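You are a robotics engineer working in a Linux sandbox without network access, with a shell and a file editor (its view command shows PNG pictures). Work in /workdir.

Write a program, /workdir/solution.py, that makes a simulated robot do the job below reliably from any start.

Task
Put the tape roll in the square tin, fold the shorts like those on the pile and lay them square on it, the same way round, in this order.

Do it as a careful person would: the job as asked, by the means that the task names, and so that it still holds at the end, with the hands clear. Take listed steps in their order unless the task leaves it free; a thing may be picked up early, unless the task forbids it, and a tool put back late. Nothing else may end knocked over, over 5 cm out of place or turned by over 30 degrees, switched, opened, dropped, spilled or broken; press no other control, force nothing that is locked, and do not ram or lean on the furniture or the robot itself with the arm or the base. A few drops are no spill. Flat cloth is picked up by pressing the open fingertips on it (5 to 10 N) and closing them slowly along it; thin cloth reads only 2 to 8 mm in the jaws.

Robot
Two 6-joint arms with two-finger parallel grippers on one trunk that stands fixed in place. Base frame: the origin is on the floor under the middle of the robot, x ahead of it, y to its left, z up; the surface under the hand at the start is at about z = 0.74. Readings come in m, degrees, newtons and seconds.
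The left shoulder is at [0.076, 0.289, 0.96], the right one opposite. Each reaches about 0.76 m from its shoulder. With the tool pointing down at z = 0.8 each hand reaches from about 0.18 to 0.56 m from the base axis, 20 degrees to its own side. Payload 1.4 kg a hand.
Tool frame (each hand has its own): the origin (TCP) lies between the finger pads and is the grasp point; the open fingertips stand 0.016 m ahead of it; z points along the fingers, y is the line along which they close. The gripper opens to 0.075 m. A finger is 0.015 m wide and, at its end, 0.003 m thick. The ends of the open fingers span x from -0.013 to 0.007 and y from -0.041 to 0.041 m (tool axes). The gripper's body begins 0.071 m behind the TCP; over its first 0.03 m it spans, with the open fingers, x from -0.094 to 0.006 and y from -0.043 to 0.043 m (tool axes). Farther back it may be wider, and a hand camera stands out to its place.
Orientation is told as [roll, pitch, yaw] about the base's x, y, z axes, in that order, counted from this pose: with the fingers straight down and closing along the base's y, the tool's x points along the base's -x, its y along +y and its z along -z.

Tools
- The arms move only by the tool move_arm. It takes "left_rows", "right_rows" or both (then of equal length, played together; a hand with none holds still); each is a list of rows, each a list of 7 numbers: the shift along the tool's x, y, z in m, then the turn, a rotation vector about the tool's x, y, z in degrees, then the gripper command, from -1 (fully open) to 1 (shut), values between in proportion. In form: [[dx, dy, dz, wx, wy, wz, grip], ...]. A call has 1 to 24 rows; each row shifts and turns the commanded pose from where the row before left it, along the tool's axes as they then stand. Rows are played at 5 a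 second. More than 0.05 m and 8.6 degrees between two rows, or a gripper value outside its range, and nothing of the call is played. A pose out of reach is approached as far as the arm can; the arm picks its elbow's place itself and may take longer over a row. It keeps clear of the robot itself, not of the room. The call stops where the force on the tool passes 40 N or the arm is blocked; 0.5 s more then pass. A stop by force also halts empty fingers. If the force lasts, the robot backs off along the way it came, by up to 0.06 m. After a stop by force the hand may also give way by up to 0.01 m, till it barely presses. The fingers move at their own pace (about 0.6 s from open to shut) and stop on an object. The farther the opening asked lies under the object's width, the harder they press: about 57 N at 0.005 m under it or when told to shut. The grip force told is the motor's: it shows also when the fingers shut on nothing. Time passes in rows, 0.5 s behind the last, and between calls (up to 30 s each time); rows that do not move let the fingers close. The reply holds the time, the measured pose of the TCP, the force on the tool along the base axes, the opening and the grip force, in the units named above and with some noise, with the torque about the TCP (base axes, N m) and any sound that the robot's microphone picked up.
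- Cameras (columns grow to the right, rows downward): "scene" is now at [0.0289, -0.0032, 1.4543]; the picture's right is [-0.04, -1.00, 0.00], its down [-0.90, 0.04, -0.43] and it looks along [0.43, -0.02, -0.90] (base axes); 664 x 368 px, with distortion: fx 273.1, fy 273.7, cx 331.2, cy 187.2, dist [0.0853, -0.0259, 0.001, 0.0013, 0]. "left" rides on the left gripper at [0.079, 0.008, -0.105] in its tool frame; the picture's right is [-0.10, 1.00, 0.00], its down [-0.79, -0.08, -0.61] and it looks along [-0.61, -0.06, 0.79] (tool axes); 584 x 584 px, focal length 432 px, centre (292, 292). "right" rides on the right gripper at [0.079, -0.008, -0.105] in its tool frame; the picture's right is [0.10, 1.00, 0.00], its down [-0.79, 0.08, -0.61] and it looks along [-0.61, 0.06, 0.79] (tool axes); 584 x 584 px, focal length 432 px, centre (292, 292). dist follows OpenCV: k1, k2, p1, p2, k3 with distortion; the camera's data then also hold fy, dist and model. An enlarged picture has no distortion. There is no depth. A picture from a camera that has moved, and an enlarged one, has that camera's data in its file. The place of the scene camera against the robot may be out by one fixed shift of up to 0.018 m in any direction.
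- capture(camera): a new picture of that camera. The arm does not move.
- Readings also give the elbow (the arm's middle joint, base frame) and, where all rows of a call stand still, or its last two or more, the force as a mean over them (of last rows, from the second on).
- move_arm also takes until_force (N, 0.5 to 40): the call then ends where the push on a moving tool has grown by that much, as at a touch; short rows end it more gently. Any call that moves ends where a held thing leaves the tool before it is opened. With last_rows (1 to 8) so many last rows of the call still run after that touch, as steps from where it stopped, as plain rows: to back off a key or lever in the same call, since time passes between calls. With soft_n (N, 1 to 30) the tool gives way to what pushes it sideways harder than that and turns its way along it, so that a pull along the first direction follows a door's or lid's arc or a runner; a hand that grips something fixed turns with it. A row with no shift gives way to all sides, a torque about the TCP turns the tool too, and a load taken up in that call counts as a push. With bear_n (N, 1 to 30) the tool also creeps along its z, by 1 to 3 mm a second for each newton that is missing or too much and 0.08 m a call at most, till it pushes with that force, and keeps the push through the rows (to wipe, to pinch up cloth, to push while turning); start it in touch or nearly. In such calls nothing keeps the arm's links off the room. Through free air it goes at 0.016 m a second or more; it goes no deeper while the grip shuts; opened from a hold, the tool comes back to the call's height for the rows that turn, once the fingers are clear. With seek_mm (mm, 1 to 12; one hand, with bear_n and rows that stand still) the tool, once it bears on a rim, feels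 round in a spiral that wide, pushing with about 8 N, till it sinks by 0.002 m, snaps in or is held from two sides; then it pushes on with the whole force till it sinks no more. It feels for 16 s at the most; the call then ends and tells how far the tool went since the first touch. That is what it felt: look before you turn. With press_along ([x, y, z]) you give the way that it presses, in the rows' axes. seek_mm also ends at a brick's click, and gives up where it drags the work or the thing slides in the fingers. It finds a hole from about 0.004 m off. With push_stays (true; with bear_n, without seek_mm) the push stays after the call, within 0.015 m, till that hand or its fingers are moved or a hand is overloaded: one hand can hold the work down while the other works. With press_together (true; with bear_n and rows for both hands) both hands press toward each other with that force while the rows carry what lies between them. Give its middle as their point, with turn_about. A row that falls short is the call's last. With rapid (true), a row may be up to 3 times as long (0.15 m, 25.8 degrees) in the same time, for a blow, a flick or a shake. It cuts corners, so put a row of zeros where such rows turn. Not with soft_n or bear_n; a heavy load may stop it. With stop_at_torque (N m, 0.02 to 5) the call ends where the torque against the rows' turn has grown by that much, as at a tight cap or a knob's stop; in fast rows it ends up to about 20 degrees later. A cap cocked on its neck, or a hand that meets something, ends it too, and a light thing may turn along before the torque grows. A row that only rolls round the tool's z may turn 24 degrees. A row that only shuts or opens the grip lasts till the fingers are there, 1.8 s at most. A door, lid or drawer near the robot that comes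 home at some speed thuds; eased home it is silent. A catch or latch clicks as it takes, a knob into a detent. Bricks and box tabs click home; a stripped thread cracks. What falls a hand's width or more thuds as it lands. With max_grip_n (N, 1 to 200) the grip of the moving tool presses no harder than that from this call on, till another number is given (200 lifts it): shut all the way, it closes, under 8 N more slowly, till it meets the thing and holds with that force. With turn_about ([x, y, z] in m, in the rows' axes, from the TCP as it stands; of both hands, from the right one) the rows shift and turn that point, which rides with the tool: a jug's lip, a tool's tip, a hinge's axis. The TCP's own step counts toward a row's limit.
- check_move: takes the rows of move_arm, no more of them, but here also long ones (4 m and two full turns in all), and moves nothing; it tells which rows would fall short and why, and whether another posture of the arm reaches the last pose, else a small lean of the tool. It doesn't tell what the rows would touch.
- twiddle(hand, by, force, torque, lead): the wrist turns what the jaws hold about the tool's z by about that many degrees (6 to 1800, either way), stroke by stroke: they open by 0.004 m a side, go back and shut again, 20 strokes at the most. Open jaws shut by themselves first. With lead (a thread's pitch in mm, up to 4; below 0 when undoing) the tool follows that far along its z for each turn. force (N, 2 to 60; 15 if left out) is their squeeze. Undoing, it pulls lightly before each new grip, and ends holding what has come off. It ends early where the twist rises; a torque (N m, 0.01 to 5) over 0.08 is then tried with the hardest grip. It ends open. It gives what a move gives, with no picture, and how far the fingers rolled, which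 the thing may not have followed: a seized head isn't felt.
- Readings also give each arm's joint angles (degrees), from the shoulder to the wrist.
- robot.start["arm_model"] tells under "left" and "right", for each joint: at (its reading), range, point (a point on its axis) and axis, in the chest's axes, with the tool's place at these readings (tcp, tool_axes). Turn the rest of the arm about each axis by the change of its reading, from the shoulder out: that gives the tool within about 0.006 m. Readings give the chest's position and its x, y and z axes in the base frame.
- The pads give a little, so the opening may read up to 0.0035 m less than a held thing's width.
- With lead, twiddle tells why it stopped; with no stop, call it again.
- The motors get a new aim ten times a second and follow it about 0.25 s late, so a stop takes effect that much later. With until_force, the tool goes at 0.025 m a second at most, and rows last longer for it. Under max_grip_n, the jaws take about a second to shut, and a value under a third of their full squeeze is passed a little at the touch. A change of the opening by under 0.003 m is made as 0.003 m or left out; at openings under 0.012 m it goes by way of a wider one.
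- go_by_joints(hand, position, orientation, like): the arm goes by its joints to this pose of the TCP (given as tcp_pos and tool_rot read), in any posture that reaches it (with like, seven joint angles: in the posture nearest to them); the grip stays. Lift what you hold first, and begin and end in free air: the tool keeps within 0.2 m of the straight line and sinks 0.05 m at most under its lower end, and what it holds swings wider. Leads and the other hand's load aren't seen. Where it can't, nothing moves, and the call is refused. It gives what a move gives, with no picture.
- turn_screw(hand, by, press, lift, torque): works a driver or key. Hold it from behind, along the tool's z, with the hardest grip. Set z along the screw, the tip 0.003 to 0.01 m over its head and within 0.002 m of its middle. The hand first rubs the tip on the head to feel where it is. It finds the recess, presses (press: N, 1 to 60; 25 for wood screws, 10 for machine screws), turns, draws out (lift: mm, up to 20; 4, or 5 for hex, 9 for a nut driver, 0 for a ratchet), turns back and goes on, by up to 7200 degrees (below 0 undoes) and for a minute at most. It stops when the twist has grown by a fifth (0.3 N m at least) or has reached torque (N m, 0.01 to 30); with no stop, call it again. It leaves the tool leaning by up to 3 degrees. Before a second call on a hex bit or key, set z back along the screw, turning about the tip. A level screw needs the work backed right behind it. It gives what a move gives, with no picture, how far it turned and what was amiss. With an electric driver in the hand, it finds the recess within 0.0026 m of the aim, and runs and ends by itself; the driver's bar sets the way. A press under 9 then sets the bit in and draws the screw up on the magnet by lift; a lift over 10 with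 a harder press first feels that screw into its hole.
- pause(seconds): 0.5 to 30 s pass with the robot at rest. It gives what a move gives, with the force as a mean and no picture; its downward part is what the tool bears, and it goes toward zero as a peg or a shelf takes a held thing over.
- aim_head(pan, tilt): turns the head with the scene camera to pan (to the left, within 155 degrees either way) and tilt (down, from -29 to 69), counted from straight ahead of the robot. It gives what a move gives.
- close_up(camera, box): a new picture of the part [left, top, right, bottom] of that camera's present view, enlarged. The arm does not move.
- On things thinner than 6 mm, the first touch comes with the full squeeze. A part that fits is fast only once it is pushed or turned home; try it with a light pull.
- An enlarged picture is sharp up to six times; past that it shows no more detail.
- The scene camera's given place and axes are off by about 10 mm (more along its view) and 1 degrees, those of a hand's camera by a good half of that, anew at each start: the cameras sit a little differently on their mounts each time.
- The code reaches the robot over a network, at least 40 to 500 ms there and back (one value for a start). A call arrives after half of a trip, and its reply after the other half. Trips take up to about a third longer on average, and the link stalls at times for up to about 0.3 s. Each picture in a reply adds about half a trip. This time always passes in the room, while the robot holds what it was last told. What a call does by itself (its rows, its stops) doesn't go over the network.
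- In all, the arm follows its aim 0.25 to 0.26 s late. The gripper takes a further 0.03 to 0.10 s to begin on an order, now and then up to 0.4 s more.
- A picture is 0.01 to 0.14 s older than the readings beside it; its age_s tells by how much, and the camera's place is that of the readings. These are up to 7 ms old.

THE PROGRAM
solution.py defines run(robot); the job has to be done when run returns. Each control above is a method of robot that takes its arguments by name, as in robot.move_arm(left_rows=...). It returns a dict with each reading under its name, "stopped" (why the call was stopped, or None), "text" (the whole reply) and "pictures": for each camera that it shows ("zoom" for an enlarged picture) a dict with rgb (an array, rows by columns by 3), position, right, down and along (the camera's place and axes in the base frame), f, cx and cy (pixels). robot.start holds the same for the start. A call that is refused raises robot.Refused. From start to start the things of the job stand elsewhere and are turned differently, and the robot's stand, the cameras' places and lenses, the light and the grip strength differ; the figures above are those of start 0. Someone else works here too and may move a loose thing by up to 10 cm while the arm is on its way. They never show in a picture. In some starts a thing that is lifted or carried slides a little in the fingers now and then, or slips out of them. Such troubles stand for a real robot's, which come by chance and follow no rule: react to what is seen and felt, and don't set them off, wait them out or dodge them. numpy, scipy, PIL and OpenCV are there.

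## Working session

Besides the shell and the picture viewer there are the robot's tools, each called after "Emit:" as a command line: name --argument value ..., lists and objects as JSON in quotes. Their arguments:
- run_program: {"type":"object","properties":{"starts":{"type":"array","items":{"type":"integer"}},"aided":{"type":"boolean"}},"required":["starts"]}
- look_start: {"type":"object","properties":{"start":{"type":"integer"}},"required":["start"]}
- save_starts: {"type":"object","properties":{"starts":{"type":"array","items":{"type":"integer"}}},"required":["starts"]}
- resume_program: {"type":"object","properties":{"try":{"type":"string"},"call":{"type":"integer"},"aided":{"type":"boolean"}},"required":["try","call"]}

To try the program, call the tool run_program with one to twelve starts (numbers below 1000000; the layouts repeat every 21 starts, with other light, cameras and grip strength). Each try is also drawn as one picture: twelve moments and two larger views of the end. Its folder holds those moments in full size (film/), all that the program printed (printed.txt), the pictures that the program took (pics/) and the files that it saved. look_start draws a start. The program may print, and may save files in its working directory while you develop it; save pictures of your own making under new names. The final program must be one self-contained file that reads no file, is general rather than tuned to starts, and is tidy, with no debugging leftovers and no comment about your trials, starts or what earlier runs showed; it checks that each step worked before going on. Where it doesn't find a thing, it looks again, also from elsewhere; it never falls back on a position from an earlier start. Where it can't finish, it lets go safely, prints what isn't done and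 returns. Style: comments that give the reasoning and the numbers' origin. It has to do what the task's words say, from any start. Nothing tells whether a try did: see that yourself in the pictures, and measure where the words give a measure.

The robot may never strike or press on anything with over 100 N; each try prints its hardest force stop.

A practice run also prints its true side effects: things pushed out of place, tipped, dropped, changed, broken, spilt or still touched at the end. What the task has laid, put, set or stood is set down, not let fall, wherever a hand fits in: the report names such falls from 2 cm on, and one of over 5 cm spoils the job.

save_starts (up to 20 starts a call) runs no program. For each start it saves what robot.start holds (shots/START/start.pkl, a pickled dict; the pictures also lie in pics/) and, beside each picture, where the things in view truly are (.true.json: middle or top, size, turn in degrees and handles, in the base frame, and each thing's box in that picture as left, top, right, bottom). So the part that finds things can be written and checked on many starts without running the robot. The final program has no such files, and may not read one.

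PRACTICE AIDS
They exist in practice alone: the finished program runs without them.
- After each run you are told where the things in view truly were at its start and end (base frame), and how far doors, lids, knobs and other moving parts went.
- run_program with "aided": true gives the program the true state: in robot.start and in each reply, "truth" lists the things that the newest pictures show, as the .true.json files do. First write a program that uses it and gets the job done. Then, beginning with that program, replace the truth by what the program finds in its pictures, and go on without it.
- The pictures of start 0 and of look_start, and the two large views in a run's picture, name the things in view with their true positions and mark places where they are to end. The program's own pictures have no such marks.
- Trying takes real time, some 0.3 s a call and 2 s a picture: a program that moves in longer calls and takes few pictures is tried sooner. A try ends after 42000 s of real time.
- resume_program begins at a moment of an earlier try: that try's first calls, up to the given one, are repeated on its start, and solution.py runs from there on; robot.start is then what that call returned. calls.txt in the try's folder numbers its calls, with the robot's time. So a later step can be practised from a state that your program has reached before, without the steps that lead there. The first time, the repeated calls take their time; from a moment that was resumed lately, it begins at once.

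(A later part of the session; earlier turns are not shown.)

```bash
cd /workdir && cat src/d_job.py | head -420
```

```text
# ------------------------------------------------------------------- the job

VIEWS = [(0, 60), (0, 52), (-15, 62), (15, 62), (-30, 55)]  # the head's pan and tilt; the first shows the whole table
FLAT, HALVED, PILED = (0.003, 0.007), (0.004, 0.010), (0.007, 0.026)  # heights between which cloth edges lie
WAIST = 0.195  # the breadth of the folded waistband
PILE_TOP = TABLE + 0.032  # two pairs, each 0.016 thick
# From the waist edge to the fingertips; the cloth in the jaws makes up the pile's depth of 0.278.
# The slant swings the legs outward, by as much as they draw in while they hang.
SEAT = {"left": 0.233, "right": 0.236}
SETBACK = {"left": 0.018, "right": 0.007}  # from the pile's near edge to where the fingertips let go
# A hand's camera and the corners of its body, from its fingertips and in the tool's axes.
HAND_CORNERS = np.array([(0.082, 0, -0.121)] + [(x, y, -0.087) for x in (-0.091, 0.009) for y in (-0.043, 0.043)])

ONE_PLY, TWO_PLIES = 0.0015, 0.0028  # the least that the jaws read on a ridge of this cloth, and on two

# The hands' way, (ahead, up) from where they land. Swung forward and brought down
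# fast, the hanging cloth lands stretched out ahead of them and not in a heap. It ends high
# enough for the soft arms to sag and overshoot by 0.04 without touching the pile.
SWING = [(-0.238, 0.335), (-0.105, 0.29), (0, 0.345), (0, 0.205), (0, 0.07)]


def overhang(point, R):
    """How far a hand would reach back over the robot's plate, which blinds its camera and stops its body."""
    return max(0, PLATE + 0.012 - point[0] - (HAND_CORNERS @ R[0]).min())


def clearance(point, tin):
    """How far a point lies outside the tin's rim; below 0 inside."""
    middle, heading = tin
    return np.max(abs(np.array(axes(heading)) @ (point - middle))) - 0.055


class Job:
    def __init__(self, robot):
        self.robot, self.arms = robot, Arms(robot)
        self.views, self.head = list(VIEWS), None
        self.mount = {h: np.zeros(3) for h in SIDE}
        self.scene_error = 0.0, np.zeros(3)  # the scene camera's true rise, and its turn in its own axes
        self.misread = {}  # the shift and turn from each hand's reading to its true pose, at its last sighting
        self.rest = {}  # where each hand could put down what it holds
        self.shorts = None  # their frame as they lay flat; the right leg stays there through the first fold

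    def retried(self, step, times=3):
        """Runs a step that begins with a fresh look; after a failure it looks from another angle."""
        for _ in range(times - 1):
            try:
                return step()
            except Failed:
                self.withdraw()
                self.views.append(self.views.pop(0))
        return step()

    def withdraw(self):
        """Puts down whatever the hands still hold, and clears the table."""
        holding = {h: pose for h, pose in self.rest.items() if self.arms.aim[h][2] == 0 and self.arms.width(h) > ONE_PLY}
        if holding:
            self.arms.go({h: (at(p, max(p[2], self.arms.aim[h][0][2])), R, 0) for h, (p, R) in holding.items()}, cloth=True)
            self.arms.go({h: (p, R, 0) for h, (p, R) in holding.items()}, step=0.015, cloth=True)
        self.arms.grip(SIDE, 0.06, max_grip_n=200)
        for hand in SIDE:
            self.arms.shift([hand], max(0, TABLE + 0.1 - self.arms.aim[hand][0][2]) * Z, step=0.03)
        self.arms.park()

    # ---- looking

    def scene_picture(self):
        pic = self.robot.capture(camera="scene")["pictures"]["scene"]
        rise, turn = self.scene_error
        return moved(pic, rise * Z, turn @ camera_axes(pic), pic["position"])

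    def search(self, what, finder, by_hand=False):
        """Clears the view and turns the head till finder makes something of its picture.

        The right hand can also look along the strip of table that the plate hides from the head.
        """
        self.arms.park()
        for _ in VIEWS:
            if self.head != self.views[0]:
                self.head = self.views[0]
                self.robot.aim_head(pan=self.head[0], tilt=self.head[1])
            found = finder(self.scene_picture())
            if found is not None:
                return found
            self.views.append(self.views.pop(0))
        for y, heading in ((-0.42, 80), (-0.12, -70)) if by_hand else ():
            self.approach({"right": (np.array([0.25, y, 0.92]), tool(heading), OPEN)}, -0.02 * Z)
            found = finder(self.hand_picture("right"))
            if found is not None:
                return found
        raise Failed(f"can't see {what}")

    def garments(self, levels):
        """The shorts, with their edges at these heights, and the pile."""
        def finder(pic):
            low, high = cloths(pic, *levels), cloths(pic, *PILED)
            if len(low) < 2 or len(high) < 2:
                return None
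            return max(low, key=lambda c: c.area), min(high, key=lambda c: c.area)

        return self.search("the shorts and the pile lying apart", finder)

    def hand_picture(self, hand):
        pic = self.robot.capture(camera=hand)["pictures"][hand]
        point, R = self.arms.pose(hand)
        pic = moved(pic, R @ self.mount[hand])
        return {**pic, "free": free_view(pic, point, R, self.arms.width(hand))}

    def approach(self, goals, way):
        """Comes to the waypoints along the same last stretch each time, so that friction and play repeat."""
        starts = {h: (p - way, R, opening) for h, (p, R, opening) in goals.items()}
        if not self.arms.travel(starts) and not all(self.arms.travel({h: starts[h]}) for h in starts):
            raise Failed("an arm is blocked")
        self.arms.go(goals, step=0.02)

    def sight(self, poses, offsets, way, garments, opening=OPEN):
        """The commands that bring the hands truly to these poses, found by looking from this far off them."""
        views = {h: p + offsets[h] for h, (p, _) in poses.items()}
        shifts, turns = {h: np.zeros(3) for h in poses}, {h: np.eye(3) for h in poses}
        for attempt in range(6):
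            for h in views:
                views[h][0] += overhang(views[h], poses[h][1])
            self.approach({h: (p + shifts[h], turns[h] @ poses[h][1], opening) for h, p in views.items()}, way)
            for h in list(views):
                pic, read = self.hand_picture(h), self.arms.pose(h)
                true = locate(pic, *read, garments)
                if true is None:
                    views[h] = views[h] - 0.03 * pic["along"]  # stand back for a wider view
                    continue
                point, R, _ = self.arms.aim[h]
                shifts[h], turns[h] = point - true[0], R @ true[1].T
                self.misread[h] = true[0] - read[0], Rotation.from_matrix(true[1] @ read[1].T).as_rotvec()
                if norm(views[h] - true[0]) < 0.014 + 0.003 * attempt:  # what is left after so small a step is a few mm
                    del views[h]
            if not views:
                return {h: (p + shifts[h], turns[h] @ R) for h, (p, R) in poses.items()}
        raise Failed("the hand cameras don't show the cloth where the scene camera saw it")

    def resight(self, hand, pile):
        """The true place of a hand that holds the shorts over the pile, whose near edge shows behind them."""
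        pic, (point, R), (shift, turn) = self.hand_picture(hand), self.arms.pose(hand), self.misread[hand]
        pic, point, R = moved(pic, shift, turn, point), point + shift, Rotation.from_rotvec(turn).as_matrix() @ R
        pic["free"] &= (on_table(pic) - point) @ pile.u < 0.05
        true = locate(pic, point, R, [pile.cloth], likely=(0.015, 0.012, 0.004, 0.02, 0.02, 0.03))
        return point if true is None else true[0]

    def check_cameras(self):
        """Measures how the scene camera sits, and the hands' cameras with the fingers over the plain cloth of the legs."""
        shorts, rise, turn = fit_pattern(self.garments(FLAT)[0])
        self.scene_error = self.scene_error[0] + rise, self.scene_error[1] + camera_axes(shorts.cloth.view.pic) @ turn
        hands = list(SIDE)
        for u in (-0.33, -0.38, -0.3):
            points = {h: shorts.point(u, 0.2 * SIDE[h], TABLE + 0.04) for h in hands}
            self.approach({h: (p, leaned(h, [p], tool(bearing(h, p))), OPEN) for h, p in points.items()}, -0.04 * Z)
            for hand in points:
                error = mount_error(self.hand_picture(hand), *self.arms.pose(hand))
                if error is not None:
                    self.mount[hand] = error
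                    hands.remove(hand)
            if not hands:
                return

    # ---- the tape

    def stow_tape(self):
        """Picks and places the roll till the scene camera shows it in the tin."""
        def finder(pic):
            tape, tin = find_tape(pic), find_tin(pic, 0.42, high=(0.9, 0.4))
            return None if tape is None or tin is None else (tape, tin, cloths(pic, *FLAT))

        for _ in range(8):
            tape, tin, garments = self.search("the tape roll and the tin", finder, by_hand=True)
            if clearance(tape, tin) < -0.02:  # its radius, less the camera's error
                return
            if self.pick_tape(tape, tin, garments):
                self.place_tape(tin)
            self.withdraw()
        raise Failed("the tape roll won't go into the tin")

    def centre_over(self, finder, within):
        """Steers the right hand over what finder sees in its camera; False if it sees nothing."""
        for _ in range(6):
            point = self.arms.pose("right")[0]
            pic = self.hand_picture("right")
            place = finder(pic, low=point - 0.18, high=point + 0.18)
            error = -0.03 * pic["along"] if place is None else at(place - point, 0)  # stand back for a wider view
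            if point[2] > TABLE + 0.09 and place is None or not self.arms.shift(["right"], error, step=0.02):
                break
            if norm(error) < within:
                return True
        return False

    def lower_to(self, z):
        """Lowers the right hand slowly and tells whether it got down, or stands on the roll or the rim."""
        self.arms.shift(["right"], (z - self.arms.pose("right")[0][2]) * Z, step=0.008)
        return self.arms.pose("right")[0][2] < z + 0.014

    def holds_tape(self):
        return self.arms.width("right") > 0.015

    def pick_tape(self, tape, tin, garments):
        # One lean that reaches both roll and tin keeps the roll level all the way.
        low = at(tape, TABLE)
        as_far = at(base("right") + norm((tin[0] - base("right"))[:2]) * axes(bearing("right", tape))[0], TABLE)

        def room(R):
            """Fingers clear of tin and cloth and level with each other; the hand leans in only to clear the plate."""
            fingers = tape + np.outer([-0.04, 0.04], R[:, 1])
            gaps = [clearance(f, tin) - 0.015 for f in fingers] + [g.distance(fingers).min() for g in garments]
            return min(0.03, *gaps) - OPEN * abs(R[2, 1]) - 3 * max(overhang(tape, R), overhang(tin[0], R))

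        grips = [(lean, leaned("right", [low, as_far], tool(bearing("right", tape) + roll, -lean)))
                 for lean in (0, 10, 20, 28) for roll in sorted(range(-75, 91, 15), key=abs)]
        R = max(grips, key=lambda grip: room(grip[1]) - 0.001 * grip[0])[1]
        self.approach({"right": (at(tape, TABLE + 0.055), R, OPEN)}, -0.04 * Z)
        if not (self.centre_over(find_tape, 0.006) and self.lower_to(TABLE + 0.002)):  # the fingers clear it by 0.012
            return False
        self.arms.grip(["right"], 0, max_grip_n=30)  # firm, yet gentle on the card core
        self.rest = {"right": self.arms.aim["right"][:2]}
        return self.holds_tape()

    def place_tape(self, tin):
        """Brings the roll to rest in the tin, unless it slips out or the tin isn't there."""
        def tin_middle(pic, **region):
            found = find_tin(pic, 0.13, **region)  # the roll and the fingers hide half of the rim
            return found and found[0]

        start, R, _ = self.arms.aim["right"]
        over = at(tin[0], TABLE + 0.05)  # just clear of the rim, so that a slip is no great fall
        # The fingers have the most room to open along a diagonal of the tin.
        swing = bearing("right", over) - bearing("right", start)
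        diagonal = swing + (tin[1] - heading_of(R[:, 1]) - swing) % 90 - 45
        turns = [a for a in (diagonal, swing, 0) if a == swing or reaches("right", at(over, TABLE), rot(Z, a) @ R)]
        Q = min((rot(Z, a) @ R for a in turns), key=lambda Q: overhang(over, Q))
        self.arms.go({"right": (at(start, over[2]), R, 0)}, step=0.015)
        if not self.holds_tape():
            return
        over[2] += over[2] - self.arms.pose("right")[0][2]  # the arm sags
        self.arms.go({"right": (at(start, over[2]), R, 0)})
        if not self.holds_tape() or not self.arms.go({"right": (over, Q, 0)}, step=0.025):
            return
        if self.centre_over(tin_middle, 0.012) and self.holds_tape() and self.lower_to(TABLE + 0.005):
            self.rest = {}

    # ---- the shorts

    def hover(self, poses, way, opening):
        self.approach({h: (p + 0.04 * Z, R, opening) for h, (p, R) in poses.items()}, way)
        self.arms.shift(poses, -0.027 * Z, step=0.01)

    def pinch(self, poses, opening, forces, slide=0.0):
        """Presses the open fingertips on the cloth, shuts them slowly, and gives the poses that the hands came to.

        The hands shift by `slide` as the jaws shut.
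        """
        stages = [(press, opening) for press in (0, 0.1, 0.25, 0.5, 0.75, 1, 1, 1)]
        stages += [(1, w) for w in (*np.linspace(opening, 0.013, 15)[1:], 0.006, 0)]
        self.arms.play({h: [(*pressing(h, p + (1 - w / opening) * slide, R, press * forces[h]), w) for press, w in stages]
                        for h, (p, R) in poses.items()}, cloth=True)
        self.rest.update({h: (p + slide + 0.03 * Z, R) for h, (p, R) in poses.items()})
        reached = {h: self.arms.pose(h) for h in poses}
        self.arms.play({h: [(*pose, 0)] for h, pose in reached.items()}, cloth=True)  # ends the press
        return reached

    def unpinch(self, points, opening):
        """Undoes a pinch that began at these points: the opening fingers smooth the ridge out again, and lift off."""
        paths = {}
        for h, point in points.items():
            p, R = self.arms.pose(h)
            back = (point - p) @ R[:, 1] * at(R[:, 1], 0)
            paths[h] = [(*pressing(h, p + t * back, R, 5), t * opening) for t in np.linspace(0, 1, 8)]
            paths[h] += [(p + back + z * Z, R, opening) for z in (0, 0.012, 0.025, 0.025)]
        self.arms.play(paths, cloth=True)

    def fold_in_half(self):
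        """Lays the left leg on the right one, by its outer edge 0.07 above the hem; the waist follows."""
        flat, pile = self.garments(FLAT)
        if flat.area < 3 * pile.area:  # spread out, they cover about three and a half times as much
            raise Failed("the shorts don't lie spread out")
        self.shorts = shorts = fit_pattern(flat)[0]
        garments = with_hems(flat, shorts), pile
        along, across = shorts.coordinates(garments[0].outline)
        u = along.min() + 0.07
        half = np.ptp(across[abs(along - u) < 0.004]) / 2 - 0.012
        start, end = shorts.point(u, half), shorts.point(u - 0.007, 0.008 - half)  # the free cloth trails a little
        # The jaws straddle the edge, tilted so that the finger on the cloth touches first.
        grips = (rot(shorts.u, -3) @ tool(shorts.heading, lean) for lean in range(0, 45, 3))
        R = first((R for R in grips if reaches("left", start - 0.02 * Z, R)), "the left hem")
        Q = leaned("left", [end - 0.06 * shorts.v], R)
        way, offset = -0.04 * (shorts.v + Z), {"left": 0.04 * Z - 0.028 * shorts.u}
        end, Q = self.sight({"left": (end, Q)}, offset, way, garments)["left"]  # later the held cloth hides it
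        start, R = self.sight({"left": (start, R)}, offset, way, garments)["left"]
        for attempt in range(4):
            hold = {"left": (start - 0.005 * attempt * shorts.v, R)}
            self.hover(hold, way, 0.05)
            bite = self.pinch(hold, 0.05, {"left": 10 + 2 * attempt})["left"]
            if self.arms.width("left") > ONE_PLY:
                break
            self.unpinch({"left": start}, 0.05)
        else:
            raise Failed("the fingers don't get hold of the left leg")

        deeper = (start - bite[0]) @ shorts.v * shorts.v
        start, end = start - deeper, end + deeper
        # A low stroke rolls the fold along instead of lifting the other leg.
        stroke = [(start + t * (end - start) + 0.03 * np.sin(np.pi * t) * shorts.u +
                   (0.03 + 0.035 * min(1, 5 * t, 5 - 5 * t)) * Z, slerp(R, Q, t * t), 0) for t in np.linspace(0, 1, 19)]
        if not self.arms.play({"left": stroke + [(end + 0.01 * Z, Q, 0)]}, cloth=True) or self.arms.width("left") < 0.001:
            raise Failed("the left leg slipped out of the fingers")
        # The edge stands up in the jaws; the inner finger wipes it down on its way out.
        sweep = [(0, 0.01), (0.015, 0.01), (0.03, 0.01), (0.045, 0.01), (0.055, 0.013), (0.055, 0.05), (0.05, 0.09)]
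        self.arms.play({"left": [(end - s * shorts.v + z * Z, Q, 0.03) for s, z in sweep]}, cloth=True)
        if shorts.coordinates(self.garments(HALVED)[0].outline)[1].max() > 0.04:
            raise Failed("the left half of the shorts didn't come over")

    def take_up(self):
        """Pinches both ends of the second fold's line. Gives the pile, and the hands' true poses at the end of the lay."""
        shorts = self.shorts
        halved, pile = self.garments(HALVED)
        garments = with_hems(halved, shorts), pile
        pile = pile_frame(pile)
        along, across = shorts.coordinates(garments[0].outline)
        fold, seam = across[abs(along + 0.23) < 0.02].max(), across[abs(along + 0.26) < 0.004].min()
        # The upper leg slides on the lower one under a moving finger. The far finger stays put, to keep the waist flush.
        slide = OPEN / 2 * shorts.u
        holds, ends = {}, {}
        for h, v in (("left", fold - 0.04), ("right", seam + 0.028)):  # beside the crotch's slit, and near the side seam
            # The first fold stands up as the shorts hang, and so is aimed a little past the pile's.
            p, end = shorts.point(-SEAT[h] - OPEN / 2, v), pile.point(SETBACK[h], 0.014 + v - fold, PILE_TOP)
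            # The hands close along the legs and lean in from the sides, to keep their bodies apart. They
            # lean more where the arm has to reach across to the pile, or it would twist the cloth there.
            least = int(np.clip(SIDE[h] * (pile.heading - bearing(h, end)) - 14, 26, 38))
            stances = sorted(product(range(0, 46, 5), range(least, 39)), key=lambda s: 1.5 * s[0] + s[1])
            # The near finger is tilted down: only under load does it take the lower leg along.
            grips = (rot(shorts.v, -2) @ tool(shorts.heading - SIDE[h] * (90 - yaw), lean) for yaw, lean in stances)
            holds[h] = p, first((R for R in grips if reaches(h, p, R) and reaches(h, p + slide, R, 0.503)), "the middle of the shorts")
            ends[h] = end, rot(Z, pile.heading - shorts.heading) @ holds[h][1]

        # The empty hands sight the pile first: later the shorts hang in front of their cameras.
        self.sight({h: (p, pitched(h, p + 0.02 * pile.u, R, pile.v, 55)) for h, (p, R) in ends.items()},
                   {h: 0.012 * pile.u + 0.045 * SIDE[h] * pile.v + 0.05 * Z for h in SIDE}, -0.04 * (pile.u + Z), garments, 0)
        misread = dict(self.misread)
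        self.arms.shift(SIDE, 0.06 * Z)
        way = 0.03 * shorts.v - 0.04 * Z
        holds = self.sight(holds, {h: 0.04 * SIDE[h] * shorts.v - 0.085 * shorts.u + 0.06 * Z for h in SIDE}, way, garments)

        self.misread = misread

        self.hover(holds, way, OPEN)
        thin = list(SIDE)
        for aside in ((0, 0), (-0.009, 0), (0.005, 0.008), (-0.004, -0.006)):  # a bite at the same spot fails the same way
            bites = {h: (holds[h][0] + aside @ np.array([shorts.u, shorts.v]), holds[h][1]) for h in thin}
            # To take the lower leg along needs a harder press than one ply, most of all at the open side.
            for h, (_, Q) in self.pinch(bites, OPEN, {"left": 22, "right": 26}, slide).items():
                # The drag of a loaded near finger tips the hand by about 7 degrees; a next bite makes up for less.
                p, R = holds[h]
                holds[h] = p, rot(shorts.v, R @ turn_between(R, Q) @ shorts.v - 7) @ R
            low = dict(self.arms.aim)
            self.arms.shift(SIDE, 0.05 * Z, step=0.02, cloth=True)
            # On the left the crotch seam carries the lower leg along; on the right only the jaws do.
            thin = [h for h in SIDE if self.arms.width(h) < TWO_PLIES or
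                    h == "right" and notch(self.hand_picture(h), self.arms.pose(h)[0]) < 40]
            if not thin:
                return pile, {h: (p + (low[h][0] - holds[h][0]) @ shorts.v * pile.v, R) for h, (p, R) in ends.items()}
            self.arms.go(low, step=0.02, cloth=True)
            self.unpinch({h: holds[h][0] for h in thin}, OPEN)
        raise Failed("the fingers don't get hold of both legs")

    def lay_on_pile(self):
        """Lifts the shorts by the fold line, lands them across the pile's far edge and draws them back smooth."""
        pile, ends = self.retried(self.take_up)
        offsets = {h: -self.misread[h][0] for h in SIDE}  # from each hand's true place to its command

        def poses(ahead, height, aside=0.0):
            """The fingers point forward, along the cloth, as far as the grippers' bodies clear the pile."""
            points = {h: p + ahead * pile.u + aside * pile.v + height * Z + offsets[h] for h, (p, _) in ends.items()}
            pitch = np.interp(height, [0.02, 0.12], [55, 70])
            return {h: (p, pitched(h, p, ends[h][1], pile.v, pitch), 0) for h, p in points.items()}

        def landing(aside):
            """As far out as the arms reach, up to 0.155: a longer drag would take the pile along.

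            The top of the swing lies farther out where the wrists need the room, 0.57 from the robot.
            """
            for top in np.arange(np.clip(0.57 - pile.origin[0], 0.17, 0.225), -0.1, -0.005):
                far = min(top, 0.155)
                with suppress(Failed):
                    return far, [poses(ahead + np.interp(up, [0.07, 0.29], [far, top]), up, aside) for ahead, up in SWING]
            raise Failed("the pile is out of reach")

        # Landing a little to the right and drawing left pulls out the legs' corners, but costs the left arm reach.
        aside = next((a for a in (-0.03, -0.015) if landing(a)[0] > 0.11), 0.0)
        far, swing = landing(aside)
        short = min(0.05, far - 0.015)
        for _ in range(4):
            self.swing_down(swing)
            for h in SIDE:  # the arms sag, and draw the fold line taut
                offsets[h] = -self.misread[h][0] + (self.arms.aim[h][0] - self.arms.pose(h)[0]) * Z + 0.006 * SIDE[h] * pile.v
            self.arms.go(poses(far - 0.015, 0.038, aside), step=0.015, cloth=True)
            self.arms.go(poses(max(far - 0.035, short), 0.036), step=0.015, cloth=True)
            self.arms.go(poses(short, 0.026), step=0.015, cloth=True)
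            waist = self.waist_offset(pile)
            if waist is not None:
                break
        # Sliding cloth follows the hands sideways as a whole, so the waist's offset is shared with the fold.
        to_go = np.mean([(p - self.arms.pose(h)[0] - self.misread[h][0]) @ pile.v for h, (p, _) in ends.items()])
        trim = 0.0 if waist is None else np.clip(-0.6 * (waist + to_go), -0.012, 0.012)
        # The soft arms trail their commands; the last stretches make up for that, but keep the fold line taut.
        for (ahead, height), onward in pairwise([(short, 0.026), (0.4 * short, 0.022), (0, 0.018)]):
            lag = {h: p + ahead * pile.u + trim * pile.v + height * Z - self.resight(h, pile) for h, (p, _) in ends.items()}
            apart = (lag["left"] - lag["right"]) @ pile.v / 2
            for h in SIDE:
                offsets[h] += lag[h] - SIDE[h] * apart * pile.v
            self.arms.go(poses(*onward), step=0.01, cloth=True)
        self.arms.grip(SIDE, 0.025)
        self.arms.play({h: [(p + s * (Z - R[:, 2]), R, opening) for s in (0.01, 0.024, 0.04, 0.07)]
                        for h, (p, R, opening) in self.arms.aim.items()}, cloth=True)
        if waist is None:
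            raise Failed("the shorts won't land stretched out")
```

```bash
cd /workdir && sed -n 420,480p src/d_job.py; cat src/a_geometry.py src/b_arms.py
```

```text
            raise Failed("the shorts won't land stretched out")
        self.check_stack(pile)

    def swing_down(self, swing):
        """Lifts the shorts clear of the table, carries them to the start of the swing and lands them."""
        carry, down = {}, {}
        for h in SIDE:
            # A row that turned by 25 degrees would be cut in two and go at half the speed, so the hand
            # keeps one attitude where it can, and else keeps near to that at the top of the swing.
            points, attitudes, _ = map(list, zip(*(waypoints[h] for waypoints in swing)))
            attitudes[:3] = [attitudes[3] if reaches(h, p, attitudes[3]) else Q for p, Q in zip(points, attitudes[:3])]
            for i, j in ((2, 1), (1, 0), (2, 3), (3, 4)):
                attitudes[j] = slerp(attitudes[i], attitudes[j], 21 / max(21, norm(turn_between(attitudes[i], attitudes[j]))))
            start, *down[h] = [(p, R, 0) for p, R in zip(points, attitudes)]
            (p, R, _), (q, Q, _) = self.arms.aim[h], start
            carry[h] = [(at(p + (q - p) * t ** 2.5, p[2] + (q[2] - p[2]) * min(1, 1.6 * t)), slerp(R, Q, min(1, 1.4 * t)), 0)
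                        for t in np.sin(np.linspace(0, np.pi / 2, 19)[1:])]  # slowing down, so that they hang still
        if not self.arms.play(carry, cloth=True):
            raise Failed("an arm is blocked")
        if min(self.arms.width(h) for h in SIDE) < 0.001:
            raise Failed("the shorts slipped out of the fingers")
        self.robot.pause(seconds=0.5)
        self.rest = {h: waypoint[:2] for h, waypoint in swing[-1].items()}
        self.arms.play(down, cloth=True, rapid=True)

    def waist_offset(self, pile):
        """How far to the left of the pile's waistband that of the shorts lies, or None if they landed in a heap.

        Stretched out and 0.05 short of their place, they show beyond the pile's waist edge.
        """
        pic = self.scene_picture()
        along, across = pile.coordinates(pile.cloth.outline)
        beyond = along[abs(across + WAIST / 2) < 0.04].max() + 0.004
        line = np.arange(-0.17, 0.17, CELL)
        pixels = project(pic, [pile.point(beyond, v - WAIST / 2, PILE_TOP) for v in line])
        cloth = line[map_coordinates(blue(pic["rgb"]), pixels.T[::-1], order=0) > 0]
        return cloth.mean() if len(cloth) * CELL > 0.85 * WAIST else None

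    def check_stack(self, pile):
        """All the cloth in view has to lie in one stack, within 0.025 of the pile's edges."""
        stacks = self.search("the pile", lambda pic: cloths(pic, PILED[0], 0.055) or None)
        over = max(np.percentile(pile.cloth.distance(s.outline), 95) for s in stacks)
        if over > 0.025:
            raise Failed(f"the shorts stand out past the pile by {100 * over:.0f} cm")


def run(robot):
    job = Job(robot)
    steps = {"put the tape roll in the tin": job.stow_tape,
             "fold one leg of the shorts over the other": lambda: job.retried(job.fold_in_half, 4),
             "fold the shorts across and lay them square on the pile": job.lay_on_pile}
    try:
        job.retried(job.check_cameras)
        for name in list(steps):
            steps[name]()
            del steps[name]
    except (Failed, robot.Refused) as reason:
        with suppress(robot.Refused):
            job.withdraw()
        print(f"Not done: {'; '.join(steps)}. Reason: {reason}")
"""Put the tape roll in the tin, fold the shorts and lay them on the pile.

The shorts on the pile are folded twice: one leg over the other, then the legs
under the seat, so that the waistband shows on top at the far side. The left
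hand makes the first fold in one stroke. For the second, both hands pinch up
the fold line and lift it, so that seat and legs hang side by side, and spread
them on the pile from its far edge toward the robot.

The scene camera gives the layout. It and the arms' readings are each out by
centimetres, so before every contact the hand's own camera tells where the
fingertips really are against the thing to be touched.

Lengths are in m, angles in degrees, places in the base frame. A pose is
(point, R): the middle of the fingertips' lower edge and the tool's axes.
"""
import re
from contextlib import suppress
from itertools import chain, pairwise, product

import cv2
import numpy as np
from scipy.ndimage import map_coordinates
from scipy.optimize import least_squares
from scipy.spatial import cKDTree
from scipy.spatial.transform import Rotation

TABLE = 0.74
OPEN = 0.075
Z = np.array([0.0, 0.0, 1.0])
DOWN = np.diag([-1.0, 1.0, -1.0])  # the tool's axes at roll, pitch and yaw 0
SIDE = {"left": 1.0, "right": -1.0}


class Failed(Exception):
    """A step could not be done; the text says why."""


def first(choices, what):
    """The first of the ways to reach something."""
    for choice in choices:
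        return choice
    raise Failed(f"{what} is out of reach")


# ------------------------------------------------------------------ geometry

def norm(v):
    return np.linalg.norm(v, axis=-1)


def at(point, z):
    return np.array([point[0], point[1], z], float)


def axes(heading):
    """The level unit vectors along a heading and to the left of it."""
    c, s = np.cos(np.radians(heading)), np.sin(np.radians(heading))
    return np.array([c, s, 0.0]), np.array([-s, c, 0.0])


def heading_of(v):
    return np.degrees(np.arctan2(v[1], v[0]))


def rot(axis, degrees):
    return Rotation.from_rotvec(np.asarray(axis) / norm(axis) * degrees, degrees=True).as_matrix()


def turn_between(A, B):
    """The rotation vector from axes A to axes B, in A's axes."""
    return Rotation.from_matrix(A.T @ B).as_rotvec(degrees=True)


def slerp(A, B, t):
    return A @ Rotation.from_rotvec(t * turn_between(A, B), degrees=True).as_matrix()


def tool(heading, lean=0.0, roll=0.0):
    """Fingers down, their tips leaning toward a heading, rolled about themselves."""
    return rot(Z, heading) @ rot([0, 1, 0], -lean) @ rot(Z, roll) @ DOWN


def tip(R):
    """From the TCP to the lowest part of the fingers' ends (x -0.013 to 0.007, z 0.016)."""
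    return R @ [np.clip(-0.003 - 0.1 * R[2, 0], -0.013, 0.007), 0, 0.016]


# ---------------------------------------------------------------- kinematics

# Link lengths and joint ranges, read off robot.start["arm_model"].
SHOULDER, UPPER_ARM, FOREARM, WRIST, HAND, HAND_OFFSET = 0.02, 0.264, 0.2522, 0.074, 0.1663, 0.044
ELBOW_STRAIGHT = 13.76
LOWEST = np.array([-150, -85, 0, -84, -84, -115])
HIGHEST = np.array([150, 116, 172, 84, 84, 115])
# Shoulder to wrist is 0.516 with a straight elbow. Plans keep some of that in hand.
EASY, FULL = 0.495, 0.511
STIFFNESS = np.array([80, 80, 80, 20, 20, 20])  # N m/rad: the joints' give under a press


def base(hand):
    return np.array([0.06, 0.3 * SIDE[hand], 0.96])


def bearing(hand, point):
    return heading_of(point - base(hand))


def joints(hand, point, R):
    """The joint angles for a pose, and the stretch from shoulder to wrist that it takes."""
    wrist = point - tip(R) - HAND * R[:, 2] - HAND_OFFSET * R[:, 0] - base(hand)
    out, across = axes(heading_of(wrist))
    sideways = R[:, 2] @ across
    link = R[:, 2] - sideways * across
    link /= norm(link)
    r, h = (wrist - WRIST * link) @ out - SHOULDER, (wrist - WRIST * link)[2]
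    stretch, a, b = np.hypot(r, h), UPPER_ARM, FOREARM
    rise = np.arctan2(h, r) + np.arccos(np.clip((a * a + stretch ** 2 - b * b) / (2 * a * stretch), -1, 1))
    bend = np.arccos(np.clip((stretch ** 2 - a * a - b * b) / (2 * a * b), -1, 1))
    q2, q3 = 90 - np.degrees(rise), ELBOW_STRAIGHT + np.degrees(bend)
    q4 = np.degrees(np.arctan2(-link[2], link @ out)) + 90 - q2 - q3
    x = np.cross(across, link)
    q6 = np.degrees(np.arctan2(np.cross(x, R[:, 0]) @ R[:, 2], x @ R[:, 0]))
    return np.array([heading_of(wrist), q2, q3, q4, np.degrees(np.arcsin(sideways)), q6]), stretch


def pose_at(hand, q):
    out, across = axes(q[0])
    upper, fore, link = (rot(across, -rise) @ out for rise in
                         (90 - q[1], 90 + ELBOW_STRAIGHT - q[1] - q[2], 90 - q[1] - q[2] - q[3]))
    z = np.cos(np.radians(q[4])) * link + np.sin(np.radians(q[4])) * across
    x = rot(z, q[5]) @ np.cross(across, link)
    R = np.column_stack([x, np.cross(z, x), z])
    wrist = base(hand) + SHOULDER * out + UPPER_ARM * upper + FOREARM * fore + WRIST * link
    return wrist + HAND * z + HAND_OFFSET * x + tip(R), R


def reaches(hand, point, R, limit=EASY):
    q, stretch = joints(hand, point, R)
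    return stretch <= limit and np.all(q > LOWEST) and np.all(q < HIGHEST)


def leaned(hand, points, R):
    """R with the fingertips leaning outward just enough to reach all the points."""
    across = axes(bearing(hand, points[0]))[1]
    leans = (rot(across, -lean) @ R for lean in range(0, 80, 2))
    return first((Q for Q in leans if all(reaches(hand, p, Q) for p in points)), f"the place {np.round(points[0], 2)}")


def stretched(hand, point, R, limit=EASY):
    """R turned as little as needed toward the arm's own line, or None if nothing reaches."""
    if reaches(hand, point, R, limit):
        return R
    away = point - base(hand)
    straight = tool(bearing(hand, point) - 10 * SIDE[hand],
                    90 + np.degrees(np.arctan2(away[2], norm(away[:2]))), -90 * SIDE[hand])
    turned = (slerp(R, straight, t) for t in np.linspace(0.025, 1, 40))
    return next((Q for Q in turned if reaches(hand, point, Q, limit)), None)


def pitched(hand, point, R, axis, most):
    """R with the fingertips swung forward: less so close to the robot, and more in line with the arm far out."""
    near = (rot(axis, -pitch) @ R for pitch in np.arange(most, 20, -2))
    far = (stretched(hand, point, rot(axis, -most) @ R, limit) for limit in (0.492, 0.497, 0.502, 0.506))
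    return first(chain((Q for Q in near if reaches(hand, point, Q, 0.492)), (Q for Q in far if Q is not None)), "the pile")


def pressing(hand, point, R, force):
    """The command that makes the soft arm rest at a pose and press straight down there.

    Aiming straight below the table would also skid and tilt the fingers, since
    the wrist gives four times as easily as the shoulder.
    """
    q = joints(hand, point, R)[0]
    lever = np.array([pose_at(hand, q + d)[0][2] - pose_at(hand, q - d)[0][2] for d in np.eye(6) / 2])
    return pose_at(hand, q - np.degrees(force * np.degrees(lever) / STIFFNESS))


# -------------------------------------------------------------------- motion

class Arms:
    """Plays paths given in the base frame. A waypoint is (point, R, opening)."""

    def __init__(self, robot):
        self.robot = robot
        self.reply = robot.pause(seconds=0.5)
        self.aim = {h: (*self.pose(h), OPEN if self.width(h) > 0.06 else 0.0) for h in SIDE}

    def pose(self, hand):
        R = Rotation.from_euler("xyz", self.reply[hand + "_tool_rot"], degrees=True).as_matrix() @ DOWN
        return self.reply[hand + "_tcp_pos"] + tip(R), R

    def width(self, hand):
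        return self.reply[hand + "_width"]

    def rows(self, paths, speed):
        """Cuts the paths into steps that move_arm takes: [(index, {hand: (row, waypoint)})]."""
        steps, last = [], dict(self.aim)
        for index, goals in enumerate(zip(*paths.values())):
            legs = {h: (last[h], goal) for h, goal in zip(paths, goals)}
            count = 1 + int(max(max(norm(q - tip(Q) - p + tip(R)) / 0.0495, norm(turn_between(R, Q)) / 8.5)
                                for (p, R, _), (q, Q, _) in legs.values()) / speed)
            for t in np.arange(1, count + 1) / count:
                step = {}
                for h, ((p, R, _), (q, Q, opening)) in legs.items():
                    way, before, S = q - tip(Q) - p + tip(R), last[h][1], slerp(R, Q, t)
                    last[h] = (p - tip(R) + t * way + tip(S), S, opening)
                    row = [*before.T @ way / count, *turn_between(before, S), np.clip(1 - 2 * opening / OPEN, -1, 1)]
                    step[h] = ([round(float(x), 6) for x in row], last[h])
                steps.append((index, step))
        return steps

    def play(self, paths, cloth=False, **options):
        """Plays the hands' paths together and tells whether they ran to their end.

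        Cloth that settles in the jaws is reported as having left them, so with
        cloth such a stop is played through; the caller checks the opening.
        """
        def eased(hand, point, R, opening):
            for short in np.arange(0, 0.08, 0.005):
                nearer = point - short * axes(bearing(hand, point))[0]
                Q = stretched(hand, nearer, R, FULL)
                if Q is not None:
                    return nearer, Q, opening
            return point, R, opening

        paths = {h: [eased(h, *w) for w in path] for h, path in paths.items()}
        for _ in range(12):
            steps = self.rows(paths, 3 if options.get("rapid") else 1)
            batch = steps[:24]
            self.reply = self.robot.move_arm(**{h + "_rows": [s[h][0] for _, s in batch] for h in paths}, **options)
            stop = self.reply["stopped"] or next((k for k in self.reply if "out of reach" in k), None)
            if stop:
                row = re.search(r"row (\d+)", stop)
                index, step = batch[min(int(row.group(1)), len(batch)) - 1 if row else 0]
                self.aim.update({h: step[h][1] for h in paths})
                # After a stop the rows count from where the arms are, also those of an arm that stood still.
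                self.aim.update({h: (*self.pose(h), self.aim[h][2]) for h in (SIDE if self.reply["stopped"] else paths)})
                if not (cloth and "left the tool" in stop):
                    return False
            else:
                self.aim.update({h: batch[-1][1][h][1] for h in paths})
                if len(steps) == len(batch):
                    return True
                index = steps[24][0]
            paths = {h: path[index:] for h, path in paths.items()}
        return False

    def go(self, goals, step=0.04, **options):
        """Straight lines to a waypoint for each hand, in rows of the given length."""
        count = 1 + int(max(norm(goal[0] - self.aim[h][0]) for h, goal in goals.items()) / step)
        return self.play({h: [(self.aim[h][0] + t * (p - self.aim[h][0]), slerp(self.aim[h][1], R, t), opening)
                              for t in np.arange(1, count + 1) / count]
                          for h, (p, R, opening) in goals.items()}, **options)

    def shift(self, hands, by, **options):
        return self.go({h: (self.aim[h][0] + by, *self.aim[h][1:]) for h in hands}, **options)

    def grip(self, hands, *openings, **options):
        return self.play({h: [(*self.aim[h][:2], w) for w in openings] for h in hands}, **options)

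    def travel(self, goals):
        """A quick way through free air. Even steps of the joints keep within their ranges."""
        ends = {h: (joints(h, *self.aim[h][:2])[0], joints(h, *goal[:2])[0]) for h, goal in goals.items()}
        count = 1 + int(max(np.max(abs(b - a) / [9, 11, 15, 18, 18, 22]) for a, b in ends.values()))
        paths = {h: [] for h in goals}
        for h, (a, b) in ends.items():
            start, end = self.aim[h][0], goals[h][0]
            for t in np.arange(1, count) / count:
                q = a + t * (b - a)
                arch = min(0.06, 0.3 * norm((end - start)[:2])) * np.sin(np.pi * t)
                while pose_at(h, q)[0][2] < min(start[2] + t * (end[2] - start[2]) + arch, 0.92) and q[1] > LOWEST[1]:
                    q[1] -= 1
                paths[h].append((*pose_at(h, q), goals[h][2]))
            paths[h].append(goals[h])
        return self.play(paths, rapid=True)

    def park(self, hands=SIDE):
        """Swings the open hands up and outward, out of the scene camera's view of the table."""
        goals = {h: (at(base(h) + 0.3 * axes(75 * SIDE[h])[0], 0.99), tool(75 * SIDE[h], 10), OPEN) for h in hands}
        goals = {h: goal for h, goal in goals.items() if norm(goal[0] - self.aim[h][0]) > 0.02}
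        if goals and not self.travel(goals):
            for h in goals:
                self.shift([h], 0.05 * Z)
                self.travel({h: goals[h]})
```

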